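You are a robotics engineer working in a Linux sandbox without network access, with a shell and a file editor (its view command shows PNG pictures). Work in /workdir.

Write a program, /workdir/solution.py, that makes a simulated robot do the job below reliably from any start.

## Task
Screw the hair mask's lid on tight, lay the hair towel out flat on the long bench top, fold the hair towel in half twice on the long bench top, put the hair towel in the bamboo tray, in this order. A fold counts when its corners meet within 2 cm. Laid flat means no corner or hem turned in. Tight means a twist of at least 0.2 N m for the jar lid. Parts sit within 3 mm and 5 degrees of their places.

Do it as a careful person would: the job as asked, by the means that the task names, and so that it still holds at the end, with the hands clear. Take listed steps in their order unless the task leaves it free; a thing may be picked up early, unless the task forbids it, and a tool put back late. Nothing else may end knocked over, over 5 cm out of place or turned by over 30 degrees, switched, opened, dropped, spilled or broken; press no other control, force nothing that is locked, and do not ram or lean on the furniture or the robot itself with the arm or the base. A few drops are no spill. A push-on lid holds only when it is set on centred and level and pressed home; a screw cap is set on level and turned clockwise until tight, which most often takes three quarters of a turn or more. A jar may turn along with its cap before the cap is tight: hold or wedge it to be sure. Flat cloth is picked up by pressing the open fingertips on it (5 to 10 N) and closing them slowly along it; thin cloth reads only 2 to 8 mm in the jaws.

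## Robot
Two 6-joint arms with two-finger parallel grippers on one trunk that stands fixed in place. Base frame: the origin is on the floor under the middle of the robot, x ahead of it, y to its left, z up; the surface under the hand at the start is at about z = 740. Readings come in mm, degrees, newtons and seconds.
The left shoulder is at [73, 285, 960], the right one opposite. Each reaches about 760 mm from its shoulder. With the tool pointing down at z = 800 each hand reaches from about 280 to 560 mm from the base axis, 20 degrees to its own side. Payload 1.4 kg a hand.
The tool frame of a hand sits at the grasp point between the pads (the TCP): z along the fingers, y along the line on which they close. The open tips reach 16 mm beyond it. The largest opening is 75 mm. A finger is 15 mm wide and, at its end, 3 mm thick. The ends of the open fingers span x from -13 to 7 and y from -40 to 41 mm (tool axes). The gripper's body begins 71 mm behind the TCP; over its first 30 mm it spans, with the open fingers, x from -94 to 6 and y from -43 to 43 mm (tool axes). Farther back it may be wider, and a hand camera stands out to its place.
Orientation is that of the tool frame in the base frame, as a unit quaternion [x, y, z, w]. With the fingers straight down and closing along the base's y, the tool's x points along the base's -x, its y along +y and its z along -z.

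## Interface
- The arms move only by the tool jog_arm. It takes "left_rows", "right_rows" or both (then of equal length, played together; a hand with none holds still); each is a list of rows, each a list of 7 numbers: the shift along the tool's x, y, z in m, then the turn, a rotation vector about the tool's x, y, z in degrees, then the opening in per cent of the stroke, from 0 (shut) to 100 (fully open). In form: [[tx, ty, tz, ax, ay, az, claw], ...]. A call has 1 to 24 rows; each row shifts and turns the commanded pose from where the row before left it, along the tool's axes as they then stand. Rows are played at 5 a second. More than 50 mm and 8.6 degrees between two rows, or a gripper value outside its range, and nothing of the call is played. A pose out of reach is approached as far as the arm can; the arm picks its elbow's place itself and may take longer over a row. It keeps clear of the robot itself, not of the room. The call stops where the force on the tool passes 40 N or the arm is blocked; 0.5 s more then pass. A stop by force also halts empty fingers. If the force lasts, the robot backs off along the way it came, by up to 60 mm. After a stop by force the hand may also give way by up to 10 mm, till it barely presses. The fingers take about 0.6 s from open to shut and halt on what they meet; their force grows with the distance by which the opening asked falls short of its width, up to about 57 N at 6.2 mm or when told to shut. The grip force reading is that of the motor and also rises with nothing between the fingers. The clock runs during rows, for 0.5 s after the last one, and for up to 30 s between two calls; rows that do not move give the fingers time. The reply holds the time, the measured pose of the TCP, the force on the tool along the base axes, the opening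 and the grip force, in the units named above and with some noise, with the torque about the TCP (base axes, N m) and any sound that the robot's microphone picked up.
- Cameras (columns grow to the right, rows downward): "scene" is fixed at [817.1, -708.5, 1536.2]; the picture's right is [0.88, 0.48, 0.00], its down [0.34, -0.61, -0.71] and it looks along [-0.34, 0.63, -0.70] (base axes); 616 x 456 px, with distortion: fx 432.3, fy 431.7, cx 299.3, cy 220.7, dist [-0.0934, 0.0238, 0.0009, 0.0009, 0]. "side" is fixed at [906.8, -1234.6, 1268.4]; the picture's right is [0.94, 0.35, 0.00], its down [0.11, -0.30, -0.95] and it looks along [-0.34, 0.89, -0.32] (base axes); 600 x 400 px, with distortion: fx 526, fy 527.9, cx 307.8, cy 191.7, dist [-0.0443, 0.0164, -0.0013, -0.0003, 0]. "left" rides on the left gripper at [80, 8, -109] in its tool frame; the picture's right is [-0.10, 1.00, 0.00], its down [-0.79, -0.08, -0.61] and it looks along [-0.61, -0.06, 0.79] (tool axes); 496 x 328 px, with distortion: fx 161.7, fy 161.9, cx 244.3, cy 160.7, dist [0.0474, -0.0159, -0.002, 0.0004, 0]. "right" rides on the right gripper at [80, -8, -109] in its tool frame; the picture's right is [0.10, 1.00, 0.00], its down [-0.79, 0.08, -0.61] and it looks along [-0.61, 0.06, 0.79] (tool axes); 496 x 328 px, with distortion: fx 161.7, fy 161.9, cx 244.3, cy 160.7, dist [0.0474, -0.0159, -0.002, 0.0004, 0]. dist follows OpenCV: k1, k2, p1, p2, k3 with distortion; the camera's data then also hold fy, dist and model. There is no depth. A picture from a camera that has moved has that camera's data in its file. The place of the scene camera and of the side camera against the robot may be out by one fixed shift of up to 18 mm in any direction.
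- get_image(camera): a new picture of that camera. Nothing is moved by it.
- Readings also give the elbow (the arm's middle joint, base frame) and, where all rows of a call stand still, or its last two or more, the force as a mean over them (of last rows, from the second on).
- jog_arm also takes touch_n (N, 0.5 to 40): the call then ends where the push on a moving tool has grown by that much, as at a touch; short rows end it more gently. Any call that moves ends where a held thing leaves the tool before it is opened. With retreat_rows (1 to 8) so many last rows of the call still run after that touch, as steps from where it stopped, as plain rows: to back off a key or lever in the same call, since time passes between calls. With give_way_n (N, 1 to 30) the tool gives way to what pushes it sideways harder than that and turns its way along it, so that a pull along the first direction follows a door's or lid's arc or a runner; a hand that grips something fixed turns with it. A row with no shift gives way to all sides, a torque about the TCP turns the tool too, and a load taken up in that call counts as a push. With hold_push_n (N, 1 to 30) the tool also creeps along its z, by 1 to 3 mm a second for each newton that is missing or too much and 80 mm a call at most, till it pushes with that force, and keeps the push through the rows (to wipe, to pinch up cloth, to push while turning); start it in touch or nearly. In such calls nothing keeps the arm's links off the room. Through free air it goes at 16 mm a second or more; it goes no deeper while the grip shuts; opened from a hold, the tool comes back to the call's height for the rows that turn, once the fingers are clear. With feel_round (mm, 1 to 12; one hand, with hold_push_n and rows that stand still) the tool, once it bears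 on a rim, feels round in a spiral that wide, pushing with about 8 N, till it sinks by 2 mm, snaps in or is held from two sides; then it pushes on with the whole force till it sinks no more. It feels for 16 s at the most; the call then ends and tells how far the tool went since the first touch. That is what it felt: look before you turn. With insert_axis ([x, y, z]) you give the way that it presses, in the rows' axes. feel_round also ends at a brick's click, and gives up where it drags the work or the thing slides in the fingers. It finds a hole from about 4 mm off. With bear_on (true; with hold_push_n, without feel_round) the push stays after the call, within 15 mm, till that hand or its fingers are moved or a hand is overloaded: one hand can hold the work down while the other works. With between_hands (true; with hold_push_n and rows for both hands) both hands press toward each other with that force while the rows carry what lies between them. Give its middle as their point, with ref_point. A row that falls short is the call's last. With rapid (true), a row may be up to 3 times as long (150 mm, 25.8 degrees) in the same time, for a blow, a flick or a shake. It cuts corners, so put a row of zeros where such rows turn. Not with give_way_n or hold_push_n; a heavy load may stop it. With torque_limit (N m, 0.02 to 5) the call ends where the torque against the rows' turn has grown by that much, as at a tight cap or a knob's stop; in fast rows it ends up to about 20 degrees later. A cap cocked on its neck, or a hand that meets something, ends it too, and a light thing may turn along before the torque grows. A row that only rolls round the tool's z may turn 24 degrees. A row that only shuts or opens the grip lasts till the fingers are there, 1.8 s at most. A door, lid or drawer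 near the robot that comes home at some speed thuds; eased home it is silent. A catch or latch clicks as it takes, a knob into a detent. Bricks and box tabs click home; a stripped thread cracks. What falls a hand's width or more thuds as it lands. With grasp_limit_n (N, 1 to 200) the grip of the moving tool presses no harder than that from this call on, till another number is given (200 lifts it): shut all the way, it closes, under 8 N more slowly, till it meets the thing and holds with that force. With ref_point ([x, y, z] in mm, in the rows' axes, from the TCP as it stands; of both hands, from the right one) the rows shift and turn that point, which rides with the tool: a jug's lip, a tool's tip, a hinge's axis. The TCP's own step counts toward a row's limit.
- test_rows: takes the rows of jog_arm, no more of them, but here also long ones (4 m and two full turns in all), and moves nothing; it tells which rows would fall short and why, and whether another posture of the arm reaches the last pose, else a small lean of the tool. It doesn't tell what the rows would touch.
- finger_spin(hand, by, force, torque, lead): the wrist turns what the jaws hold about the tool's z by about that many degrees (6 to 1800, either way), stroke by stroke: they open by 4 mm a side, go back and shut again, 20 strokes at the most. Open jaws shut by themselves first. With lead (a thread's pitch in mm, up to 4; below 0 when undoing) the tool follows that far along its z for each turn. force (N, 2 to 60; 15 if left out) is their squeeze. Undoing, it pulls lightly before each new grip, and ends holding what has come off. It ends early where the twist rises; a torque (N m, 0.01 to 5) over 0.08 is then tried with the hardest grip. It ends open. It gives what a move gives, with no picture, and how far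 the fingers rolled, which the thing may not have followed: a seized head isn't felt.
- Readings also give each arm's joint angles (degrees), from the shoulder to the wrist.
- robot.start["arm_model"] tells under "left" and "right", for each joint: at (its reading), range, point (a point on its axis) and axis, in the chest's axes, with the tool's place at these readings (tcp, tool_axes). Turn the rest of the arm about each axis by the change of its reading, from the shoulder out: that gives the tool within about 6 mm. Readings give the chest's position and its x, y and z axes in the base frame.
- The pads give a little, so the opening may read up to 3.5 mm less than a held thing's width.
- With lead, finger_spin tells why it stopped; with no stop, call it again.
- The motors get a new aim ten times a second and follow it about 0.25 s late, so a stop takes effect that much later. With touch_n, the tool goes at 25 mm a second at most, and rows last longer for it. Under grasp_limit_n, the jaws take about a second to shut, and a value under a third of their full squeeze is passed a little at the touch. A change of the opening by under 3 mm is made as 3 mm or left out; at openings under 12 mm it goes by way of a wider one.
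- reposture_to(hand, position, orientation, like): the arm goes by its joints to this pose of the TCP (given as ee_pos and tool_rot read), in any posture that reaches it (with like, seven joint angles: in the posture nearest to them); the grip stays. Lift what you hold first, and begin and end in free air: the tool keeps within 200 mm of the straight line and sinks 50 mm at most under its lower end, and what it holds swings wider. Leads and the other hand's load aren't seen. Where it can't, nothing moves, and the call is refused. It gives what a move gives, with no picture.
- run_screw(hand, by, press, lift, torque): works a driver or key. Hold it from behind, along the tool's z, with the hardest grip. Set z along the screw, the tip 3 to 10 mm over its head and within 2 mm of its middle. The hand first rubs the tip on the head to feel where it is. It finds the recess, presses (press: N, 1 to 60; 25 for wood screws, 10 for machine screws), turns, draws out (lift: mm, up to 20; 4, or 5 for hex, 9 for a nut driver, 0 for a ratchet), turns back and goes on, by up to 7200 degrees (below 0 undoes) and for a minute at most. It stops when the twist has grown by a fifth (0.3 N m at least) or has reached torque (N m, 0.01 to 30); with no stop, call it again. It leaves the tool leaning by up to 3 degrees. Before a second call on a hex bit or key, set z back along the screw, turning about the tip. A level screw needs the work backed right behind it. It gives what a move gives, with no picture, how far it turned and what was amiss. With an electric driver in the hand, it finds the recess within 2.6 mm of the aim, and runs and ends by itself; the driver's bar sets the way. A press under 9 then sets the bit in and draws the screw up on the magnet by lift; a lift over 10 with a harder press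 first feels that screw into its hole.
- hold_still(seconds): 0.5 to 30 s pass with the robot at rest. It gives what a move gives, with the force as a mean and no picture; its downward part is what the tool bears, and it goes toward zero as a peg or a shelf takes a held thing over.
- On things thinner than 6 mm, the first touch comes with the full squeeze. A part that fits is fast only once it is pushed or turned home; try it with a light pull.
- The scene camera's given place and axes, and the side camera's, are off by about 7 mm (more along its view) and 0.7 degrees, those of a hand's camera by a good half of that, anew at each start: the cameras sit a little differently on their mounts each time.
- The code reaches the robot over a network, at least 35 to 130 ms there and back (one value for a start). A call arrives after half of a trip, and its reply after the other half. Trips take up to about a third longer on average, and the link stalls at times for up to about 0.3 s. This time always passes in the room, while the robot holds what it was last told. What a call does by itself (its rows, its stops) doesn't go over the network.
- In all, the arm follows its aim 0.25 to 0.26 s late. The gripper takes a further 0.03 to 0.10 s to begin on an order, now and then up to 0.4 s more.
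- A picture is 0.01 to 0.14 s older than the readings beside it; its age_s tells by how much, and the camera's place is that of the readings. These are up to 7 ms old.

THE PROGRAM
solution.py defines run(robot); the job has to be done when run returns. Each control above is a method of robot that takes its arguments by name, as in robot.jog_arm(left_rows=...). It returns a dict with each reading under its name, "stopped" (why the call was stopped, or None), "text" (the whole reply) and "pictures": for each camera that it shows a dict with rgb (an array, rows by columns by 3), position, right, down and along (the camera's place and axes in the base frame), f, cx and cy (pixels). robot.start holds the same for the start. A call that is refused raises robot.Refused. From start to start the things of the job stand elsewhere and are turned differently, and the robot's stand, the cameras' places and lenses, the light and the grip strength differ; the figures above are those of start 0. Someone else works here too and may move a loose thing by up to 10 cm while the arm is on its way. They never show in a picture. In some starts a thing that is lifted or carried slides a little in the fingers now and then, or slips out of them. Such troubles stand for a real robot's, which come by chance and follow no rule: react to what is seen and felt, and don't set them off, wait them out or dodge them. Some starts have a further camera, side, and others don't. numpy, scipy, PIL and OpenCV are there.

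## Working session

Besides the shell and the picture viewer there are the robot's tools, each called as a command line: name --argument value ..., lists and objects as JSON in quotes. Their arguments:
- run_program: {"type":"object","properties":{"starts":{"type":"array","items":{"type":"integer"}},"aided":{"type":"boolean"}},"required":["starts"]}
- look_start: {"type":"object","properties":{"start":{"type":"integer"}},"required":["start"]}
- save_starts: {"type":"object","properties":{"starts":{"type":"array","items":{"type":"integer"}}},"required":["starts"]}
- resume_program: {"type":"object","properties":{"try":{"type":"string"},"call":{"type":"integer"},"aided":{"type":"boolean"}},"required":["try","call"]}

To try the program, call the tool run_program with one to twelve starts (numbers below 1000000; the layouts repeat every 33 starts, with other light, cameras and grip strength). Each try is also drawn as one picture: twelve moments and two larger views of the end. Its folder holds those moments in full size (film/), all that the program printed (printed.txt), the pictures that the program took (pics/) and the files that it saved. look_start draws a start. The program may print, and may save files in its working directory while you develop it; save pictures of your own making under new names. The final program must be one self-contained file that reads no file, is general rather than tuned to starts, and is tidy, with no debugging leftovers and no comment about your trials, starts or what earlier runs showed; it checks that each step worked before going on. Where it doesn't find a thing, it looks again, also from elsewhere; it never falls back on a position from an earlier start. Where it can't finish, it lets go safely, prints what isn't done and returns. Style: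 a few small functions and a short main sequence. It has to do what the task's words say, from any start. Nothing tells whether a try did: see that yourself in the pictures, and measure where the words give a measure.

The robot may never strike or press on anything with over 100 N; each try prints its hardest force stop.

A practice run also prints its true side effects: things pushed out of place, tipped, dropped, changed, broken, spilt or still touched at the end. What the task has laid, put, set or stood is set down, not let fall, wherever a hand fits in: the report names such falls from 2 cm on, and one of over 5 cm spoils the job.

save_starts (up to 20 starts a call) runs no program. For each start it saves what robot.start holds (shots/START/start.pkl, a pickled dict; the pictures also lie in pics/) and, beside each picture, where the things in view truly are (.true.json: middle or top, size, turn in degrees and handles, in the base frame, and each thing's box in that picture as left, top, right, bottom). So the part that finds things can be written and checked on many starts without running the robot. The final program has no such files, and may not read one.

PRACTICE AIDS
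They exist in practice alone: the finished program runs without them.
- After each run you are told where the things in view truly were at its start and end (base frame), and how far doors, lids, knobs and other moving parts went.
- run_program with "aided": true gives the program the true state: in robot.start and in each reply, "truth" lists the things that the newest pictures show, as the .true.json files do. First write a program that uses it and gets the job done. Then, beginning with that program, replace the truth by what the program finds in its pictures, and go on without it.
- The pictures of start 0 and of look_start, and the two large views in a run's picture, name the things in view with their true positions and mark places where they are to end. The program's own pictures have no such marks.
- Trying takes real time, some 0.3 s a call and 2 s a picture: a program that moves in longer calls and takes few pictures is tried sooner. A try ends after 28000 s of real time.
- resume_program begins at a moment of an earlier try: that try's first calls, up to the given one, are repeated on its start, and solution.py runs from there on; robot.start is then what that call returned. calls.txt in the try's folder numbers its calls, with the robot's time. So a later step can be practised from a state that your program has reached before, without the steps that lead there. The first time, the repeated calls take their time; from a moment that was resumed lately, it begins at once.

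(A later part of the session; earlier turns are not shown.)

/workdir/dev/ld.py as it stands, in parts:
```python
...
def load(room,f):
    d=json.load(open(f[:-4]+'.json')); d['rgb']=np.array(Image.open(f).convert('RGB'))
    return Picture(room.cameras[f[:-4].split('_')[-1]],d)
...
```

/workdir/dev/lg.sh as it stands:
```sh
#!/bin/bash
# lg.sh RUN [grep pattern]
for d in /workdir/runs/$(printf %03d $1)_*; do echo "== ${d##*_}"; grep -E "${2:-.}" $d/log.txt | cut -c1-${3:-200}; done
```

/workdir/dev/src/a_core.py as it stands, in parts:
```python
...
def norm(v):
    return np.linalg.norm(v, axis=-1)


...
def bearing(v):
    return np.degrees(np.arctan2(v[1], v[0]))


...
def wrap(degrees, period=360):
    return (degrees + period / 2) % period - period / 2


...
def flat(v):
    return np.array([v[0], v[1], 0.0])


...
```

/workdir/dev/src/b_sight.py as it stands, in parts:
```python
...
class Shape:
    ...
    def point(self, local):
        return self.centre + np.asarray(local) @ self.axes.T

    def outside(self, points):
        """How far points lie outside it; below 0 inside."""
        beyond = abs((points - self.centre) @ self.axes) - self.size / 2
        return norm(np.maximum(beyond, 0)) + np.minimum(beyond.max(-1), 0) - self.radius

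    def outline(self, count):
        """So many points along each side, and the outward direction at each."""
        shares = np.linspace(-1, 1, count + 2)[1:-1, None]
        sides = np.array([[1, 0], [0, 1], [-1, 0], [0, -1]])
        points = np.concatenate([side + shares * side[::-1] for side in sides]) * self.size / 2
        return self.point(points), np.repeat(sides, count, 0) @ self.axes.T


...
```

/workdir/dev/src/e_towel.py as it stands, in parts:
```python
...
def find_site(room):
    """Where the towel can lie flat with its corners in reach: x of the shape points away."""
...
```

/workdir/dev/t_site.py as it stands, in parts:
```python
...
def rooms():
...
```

View /tmp/a.png

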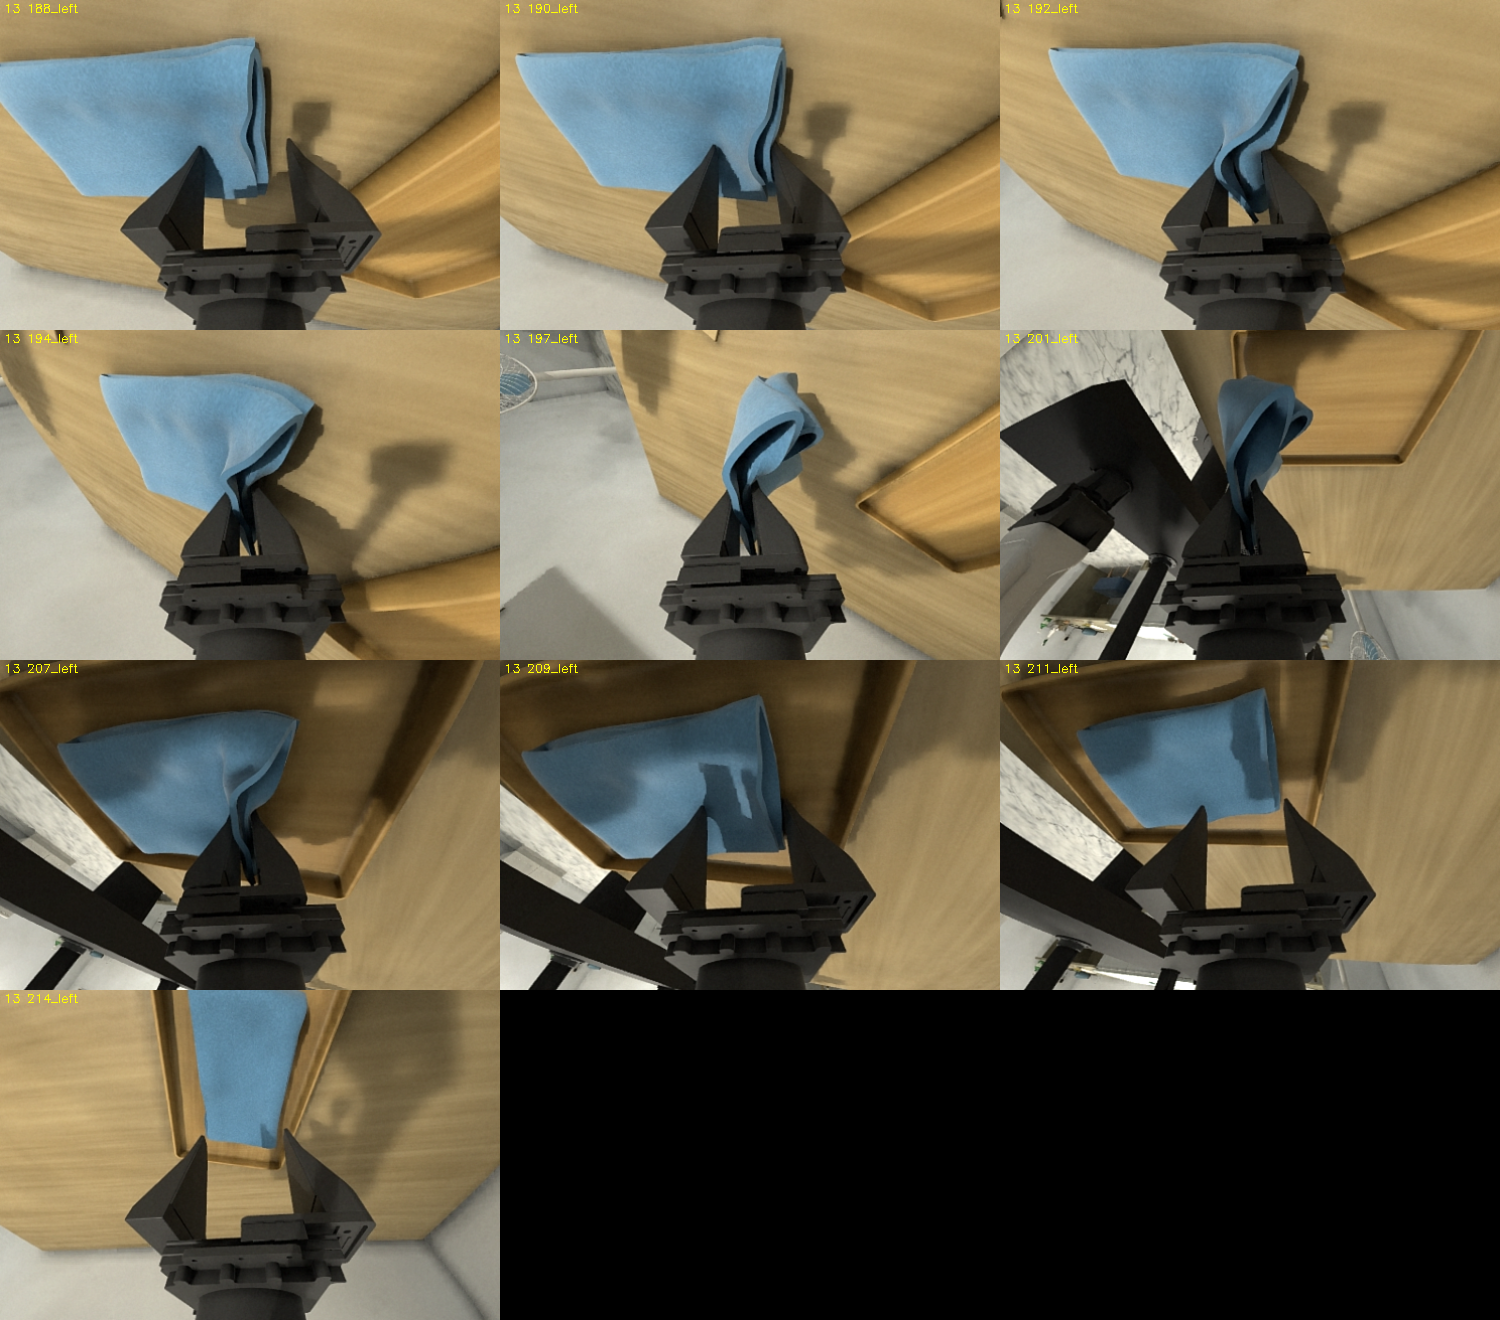

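```bash
cd /workdir; export OMP_NUM_THREADS=1 OPENBLAS_NUM_THREADS=1; cat dev/t_site.py dev/t_mid.py; cat > dev/t_lay.py <<'E'
from t_site import *
import pickle
out={}
for k,room in rooms():
    s=find_site(room); out[k]=s.centre,s.yaw
    t=room.tray; L=room.body.left; R=room.body.right
    print(k,'site',s.centre[:2],s.yaw,'tray',t.centre[:2],'%.0f'%wrap(t.yaw,180),'r %.0f brg %.0f'%(norm(flat(t.centre-L.base)),bearing(t.centre-L.base)),'gaps %.0f %.0f'%(s.outside(t.outline(20)[0]).min(),s.outside(room.board.outline(20)[0]).min()),'mid r %.0f %.0f'%tuple(norm(flat(s.point([0,205*a.sign])-a.base)) for a in (L,R)))
pickle.dump(out,open('/workdir/dev/cache/sites.pkl','wb'))
E
time python dev/t_lay.py
```

```text
import sys; sys.path.insert(0,'/workdir/dev')
from dv import *; import json
class B: arms=[Arm('left'),Arm('right')]
def rooms():
  for s in range(33):
    T={}
    for k in (s,s+33):
      for f in glob.glob('/workdir/shots/%d/**/*.true.json'%k,recursive=True):
        for t in (lambda d:d if isinstance(d,list) else d['things'])(json.load(open(f))): T[t['name']]=t
    if 'bamboo tray' not in T: continue
    r=Room.__new__(Room); r.body=B
    r.bench=Shape(T['long bench top']['top'],T['long bench top']['yaw']+90,BENCH_SIZE)
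    r.tray=Shape(T['bamboo tray']['centre'],T['bamboo tray']['yaw']+90,TRAY_SIZE); r.board=Shape(T['jar board']['centre'],T['jar board']['yaw'],BOARD_SIZE)
    c=np.array(T['hair towel']['corners'])[:,:2]; ce,sz,yw=cv2.minAreaRect(c.astype(np.float32)); r.heap=Shape(ce,yw,sz); r.places={}
    r.places[JAR]=r.free_spot(B.arms[1],[180,-600],JAR,55)
    yield s,r
if __name__=='__main__':
  for s,r in rooms():
    S=find_site(r); hem=S.outline(11)[0]
    print(s,S.centre[:2],S.yaw,'tray %.0f board %.0f jar %.0f'%(r.tray.outside(hem).min(),r.board.outside(hem).min(),norm(hem-r.places[JAR]).min()),r.places[JAR][:2],'far',np.array([norm((S.point([116,195*a.sign])-a.base)[:2]) for a in B.arms]).round(),'near',np.array([norm((S.point([-116,195*a.sign])-a.base)[:2]) for a in B.arms]).round())
import sys; sys.path.insert(0,'/workdir/dev')
from t_site import *
def need(arm,p,yaw):
    for tilt in sorted(range(-30,46),key=abs):
        tool=leaning(yaw,tilt)
        if all(arm.reaches(at(p,h),tool) for h in (0,45)): return tilt,round(inverse(arm.base,at(p,0),tool)[5])
    return None
for s,r in rooms():
    S=find_site(r)
    print(s,S.centre[:2],S.yaw,[(a.name[0],round(norm((S.point([0,195*a.sign])-a.base)[:2])),[need(a,S.point([0,195*a.sign]),S.yaw+d) for d in (-90,90)]) for a in B.arms])Traceback (most recent call last):
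  File "/workdir/dev/t_lay.py", line 6, in <module>
    t=room.tray; L=room.body.left; R=room.body.right
                   ^^^^^^^^^^^^^^
AttributeError: type object 'B' has no attribute 'left'

real	0m1.641s
user	0m1.340s
sys	0m0.238s
```

```bash
cd /workdir; export OMP_NUM_THREADS=1 OPENBLAS_NUM_THREADS=1; sed -i 's/^class B: arms=.*/class B:\n    arms=[Arm("left"),Arm("right")]; left,right=arms\n    other=staticmethod(lambda a: B.left if a is B.right else B.right)/' dev/t_site.py; time python dev/t_lay.py
```

```text
0 site [492. -77.] 20 tray [437. 317.] 4 r 377 brg 3 gaps 42 29 mid r 406 503
1 site [492. -98.] 20 tray [435. 290.] 8 r 375 brg -2 gaps 42 25 mid r 416 502
2 site [548. -14.] 15 tray [484. 337.] 12 r 426 brg 5 gaps 22 10 mid r 450 548
3 site [ 499. -203.] 25 tray [429. 182.] -2 r 387 brg -18 gaps 19 13 mid r 474 533
4 site [ 471. -217.] 25 tray [465. 185.] 1 r 421 brg -16 gaps 40 26 mid r 464 508
5 site [513. -63.] 20 tray [438. 315.] 13 r 378 brg 2 gaps 43 18 mid r 419 525
6 site [ 478. -147.] 30 tray [437. 258.] 3 r 379 brg -6 gaps 43 28 mid r 415 521
7 site [ 506. -147.] 30 tray [492. 235.] 0 r 437 brg -9 gaps 18 12 mid r 437 549
8 site [ 464. -126.] 15 tray [404. 263.] 4 r 346 brg -6 gaps 43 29 mid r 418 458
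9 site [ 520. -189.] 20 tray [458. 187.] 1 r 414 brg -16 gaps 19 -15 mid r 490 536
10 site [408. 315.] -5 tray [ 97. 501.] 52 r 204 brg 80 gaps 22 11 mid r 427 527
11 site [ 506. -105.] 25 tray [463. 317.] -10 r 403 brg 2 gaps 45 16 mid r 421 533
12 site [ 527. -147.] 20 tray [448. 285.] -17 r 388 brg -2 gaps 37 13 mid r 471 539
13 site [ 534. -133.] 15 tray [472. 290.] -14 r 412 brg -1 gaps 38 12 mid r 482 528
15 site [499. -98.] 20 tray [464. 283.] 18 r 404 brg -2 gaps 41 31 mid r 422 509
16 site [ 492. -119.] 25 tray [448. 279.] 7 r 389 brg -3 gaps 43 29 mid r 417 519
17 site [ 436. -210.] 10 tray [343. 197.] -11 r 301 brg -20 gaps 43 47 mid r 459 427
18 site [ 422. -266.] 10 tray [416. 130.] -14 r 395 brg -26 gaps 20 17 mid r 489 432
19 site [506. -98.] 25 tray [473. 311.] -3 r 413 brg 2 gaps 43 29 mid r 417 533
21 site [506. -70.] 25 tray [419. 342.] -4 r 361 brg 7 gaps 41 24 mid r 404 534
22 site [ 457. -238.] 20 tray [387. 171.] -6 r 352 brg -22 gaps 36 29 mid r 476 485
23 site [499. -70.] 20 tray [438. 327.] 5 r 379 brg 4 gaps 47 30 mid r 409 510
24 site [ 492. -147.] 25 tray [465. 260.] 0 r 407 brg -6 gaps 44 21 mid r 433 520
25 site [ 471. -161.] 20 tray [404. 243.] -2 r 349 brg -9 gaps 40 29 mid r 434 484
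27 site [ 443. -196.] 10 tray [398. 201.] -4 r 352 brg -16 gaps 40 29 mid r 455 430
28 site [ 499. -105.] 15 tray [416. 309.] -11 r 356 brg 1 gaps 39 16 mid r 438 492
29 site [ 471. -147.] 20 tray [460. 243.] 11 r 404 brg -8 gaps 40 32 mid r 425 483
30 site [ 485. -189.] 30 tray [470. 217.] 9 r 418 brg -11 gaps 43 24 mid r 448 532
32 site [ 492. -112.] 20 tray [465. 299.] -9 r 405 brg -0 gaps 38 26 mid r 423 502
real	0m39.028s
user	0m33.461s
sys	0m5.041s
```

```bash
cd /workdir; ls shots | tr '\n' ' '; ls shots/10 shots/10/pics; python - <<'E'
import cv2,glob,numpy as np,json
T=[]
for s in (10,14,20,26,31,9):
    f=glob.glob('/workdir/shots/%d/**/*scene.png'%s,recursive=True)[0]; im=cv2.resize(cv2.imread(f),(520,380)); cv2.putText(im,str(s),(5,20),0,0.7,(0,255,255),2); T.append(im)
cv2.imwrite('/tmp/a.png',np.vstack([np.hstack(T[:3]),np.hstack(T[3:])]))
E
```

```text
0 1 10 11 12 13 14 15 16 17 18 19 2 20 21 22 23 24 25 26 27 28 29 3 30 31 32 33 34 35 36 37 38 39 4 5 6 7 8 9 shots/10:
pics
start.pkl

shots/10/pics:
000_left.json
000_left.png
000_left.true.json
000_right.json
000_right.png
000_right.true.json
000_scene.json
000_scene.png
000_scene.true.json
000_side.json
000_side.png
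000_side.true.json
```

View /tmp/a.png

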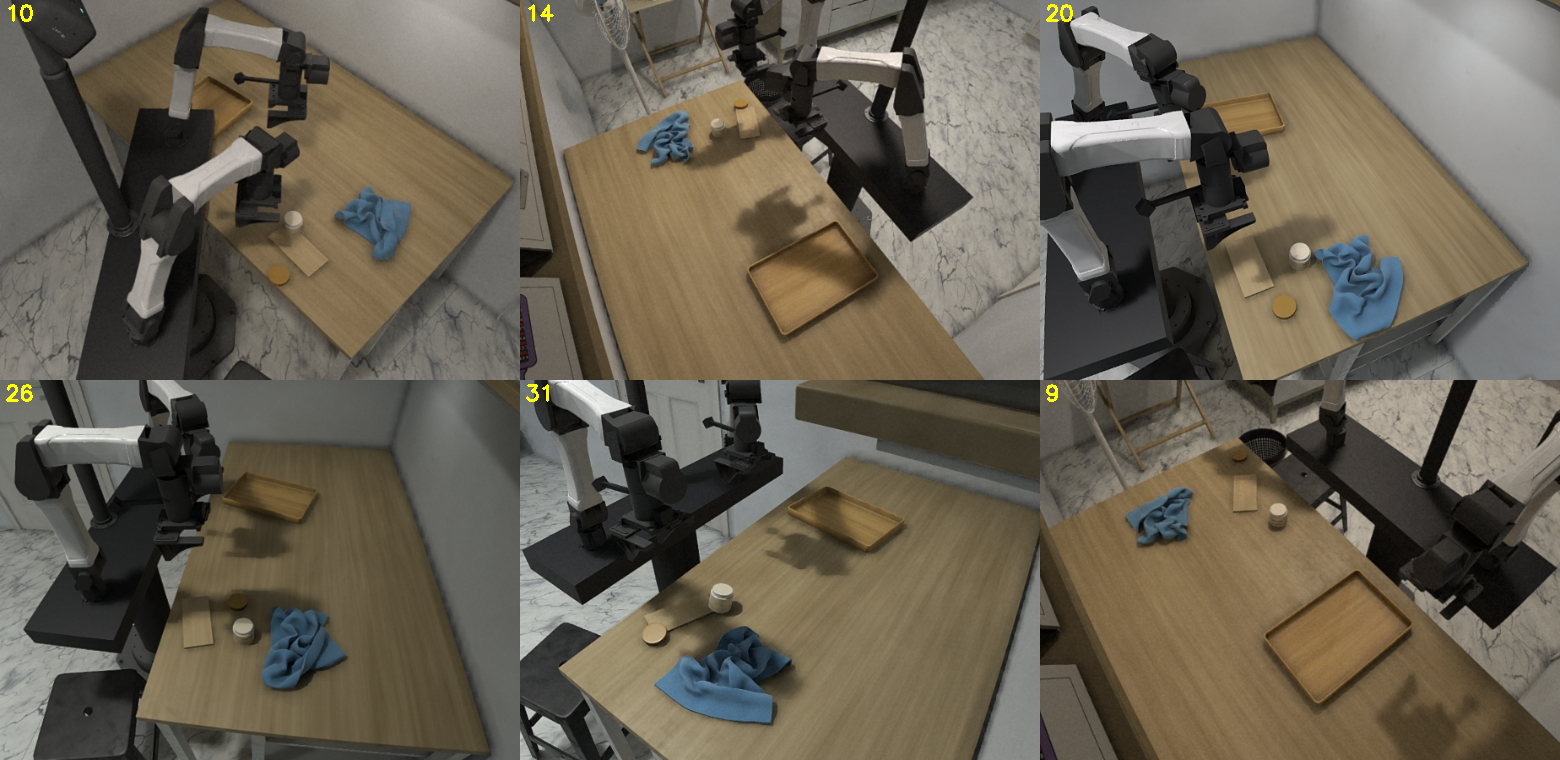

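```bash
cd /workdir; sed -i "s/    if 'bamboo tray' not in T: continue/    if 'bamboo tray' not in T: T['bamboo tray']=dict(centre=T['towel basket']['top'],yaw=T['towel basket']['yaw']) if 'towel basket' in T else None\n    if not T['bamboo tray']: continue/" dev/t_site.py; for r in 36 37 38 39; do dev/lg.sh $r 'end |pinched|up|open' 170; done; export OMP_NUM_THREADS=1 OPENBLAS_NUM_THREADS=1; python dev/t_lay.py | grep -E '^(14|20|26|31) '; python - <<'E'
import pickle
for s in (14,):
    D=pickle.load(open('/workdir/dev/cache/%d.pkl'%s,'rb')); print(D['tray'],D['board'])
E
```

```text
== start13
  end left -137 129 mid -4.4 u [211. 209.] true [-131.  131.] [219. 214.]
  end right -100 100 mid -0.0 u [370. 328.] true [-126.  126.] [-216. -217.]
pinched [12] (-115,224,3) (113,215,3) (126,-216,8) (-131,-214,3) top 12.0 tips [ -4. 194.  -1.   6.] [   1. -324.    7.    0.]
  end left -123 105 mid -9.2 u [218. 212.] true [-115.  113.] [224. 215.]
  end right -67 85 mid 9.2 u [218. 225.] true [-131.  126.] [-216. -214.]
up [17] (41,289,33) (11,257,37) (122,-112,4) (-142,-81,3) top 156.0 tips [ 21. 259. 147.   6.] [  19. -262.  156.    0.]
open [28] (-14,285,27) (-26,263,9) (133,-61,3) (-133,-86,3) top 39.0 tips [-137.  261.   69.   30.] [-137. -260.   73.   30.]
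== start13
  end left -137 127 mid -4.9 u [212. 210.] true [-131.  131.] [219. 214.]
  end right -129 134 mid 2.5 u [216. 221.] true [-126.  126.] [-216. -217.]
pinched [15] (-113,221,3) (108,214,3) (114,-219,3) (-111,-214,3) top 18.0 tips [ -4. 193.  -0.   6.] [   2. -200.    8.    5.]
  end left -120 101 mid -9.1 u [216. 210.] true [-113.  108.] [221. 214.]
  end right -114 117 mid 1.5 u [216. 229.] true [-111.  114.] [-219. -214.]
up [20] (1,221,38) (36,217,54) (40,-200,34) (16,-210,33) top 165.0 tips [ 21. 195. 154.   6.] [  16. -195.  151.    4.]
open [31] (-6,216,3) (-19,218,8) (-15,-212,7) (-51,-213,3) top 26.0 tips [-135.  199.   68.   30.] [-138. -200.   74.   30.]
== start13
  end left -139 123 mid -7.8 u [214. 213.] true [-131.  131.] [219. 214.]
  end right -130 132 mid 1.2 u [214. 213.] true [-126.  126.] [-216. -217.]
pinched [17] (-115,219,3) (113,216,3) (122,-221,4) (-119,-218,3) top 17.0 tips [ -8. 200.  -2.   3.] [  -6. -198.    7.    2.]
  end left -124 104 mid -10.1 u [216. 213.] true [-115.  113.] [219. 216.]
  end right -121 125 mid 1.8 u [218. 218.] true [-119.  122.] [-221. -218.]
up [22] (87,207,28) (113,211,39) (161,-165,33) (118,-221,39) top 162.0 tips [ 88. 199. 145.   3.] [  92. -198.  145.    2.]
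open [36] (-19,203,3) (-6,211,5) (14,-220,4) (-29,-233,6) top 28.0 tips [-134.  202.   45.   30.] [-134. -203.   44.   30.]
== start13
  end left -137 137 mid 0.1 u [206. 203.] true [-131.  131.] [219. 214.]
  end right -129 134 mid 2.4 u [216. 221.] true [-126.  126.] [-216. -217.]
pinched [12] (-114,221,3) (101,213,3) (112,-220,3) (-112,-216,3) top 19.0 tips [ -3. 194.  -1.   4.] [   1. -205.    8.    5.]
  end left -120 96 mid -12.1 u [218. 208.] true [-114.  101.] [221. 213.]
  end right -116 117 mid 0.5 u [216. 225.] true [-112.  112.] [-220. -216.]
up [17] (97,221,18) (103,217,37) (104,-210,33) (94,-214,32) top 162.0 tips [ 88. 200. 144.   4.] [  87. -201.  154.    4.]
open [30] (9,227,3) (-7,222,9) (-3,-206,9) (-9,-210,5) top 22.0 tips [-158.  207.   51.   22.] [-155. -179.   56.   21.]
14 site [506. -56.] 20 tray [465. 351.] -1 r 408 brg 7 gaps 46 30 mid r 410 519
20 site [527. -84.] 20 tray [514. 314.] -6 r 454 brg 2 gaps 32 11 mid r 441 538
26 site [478. -91.] 15 tray [480. 339.] -19 r 422 brg 5 gaps 44 32 mid r 413 471
31 site [506. -63.] 25 tray [467. 353.] -9 r 410 brg 7 gaps 41 27 mid r 401 535
(array([465.48861781, 357.44913022, 770.        ]), 2, array([330., 220.]), 30.0) (array([ 335., -303.,  748.]), 70, array([170.,  80.]), np.float64(8.0))
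```

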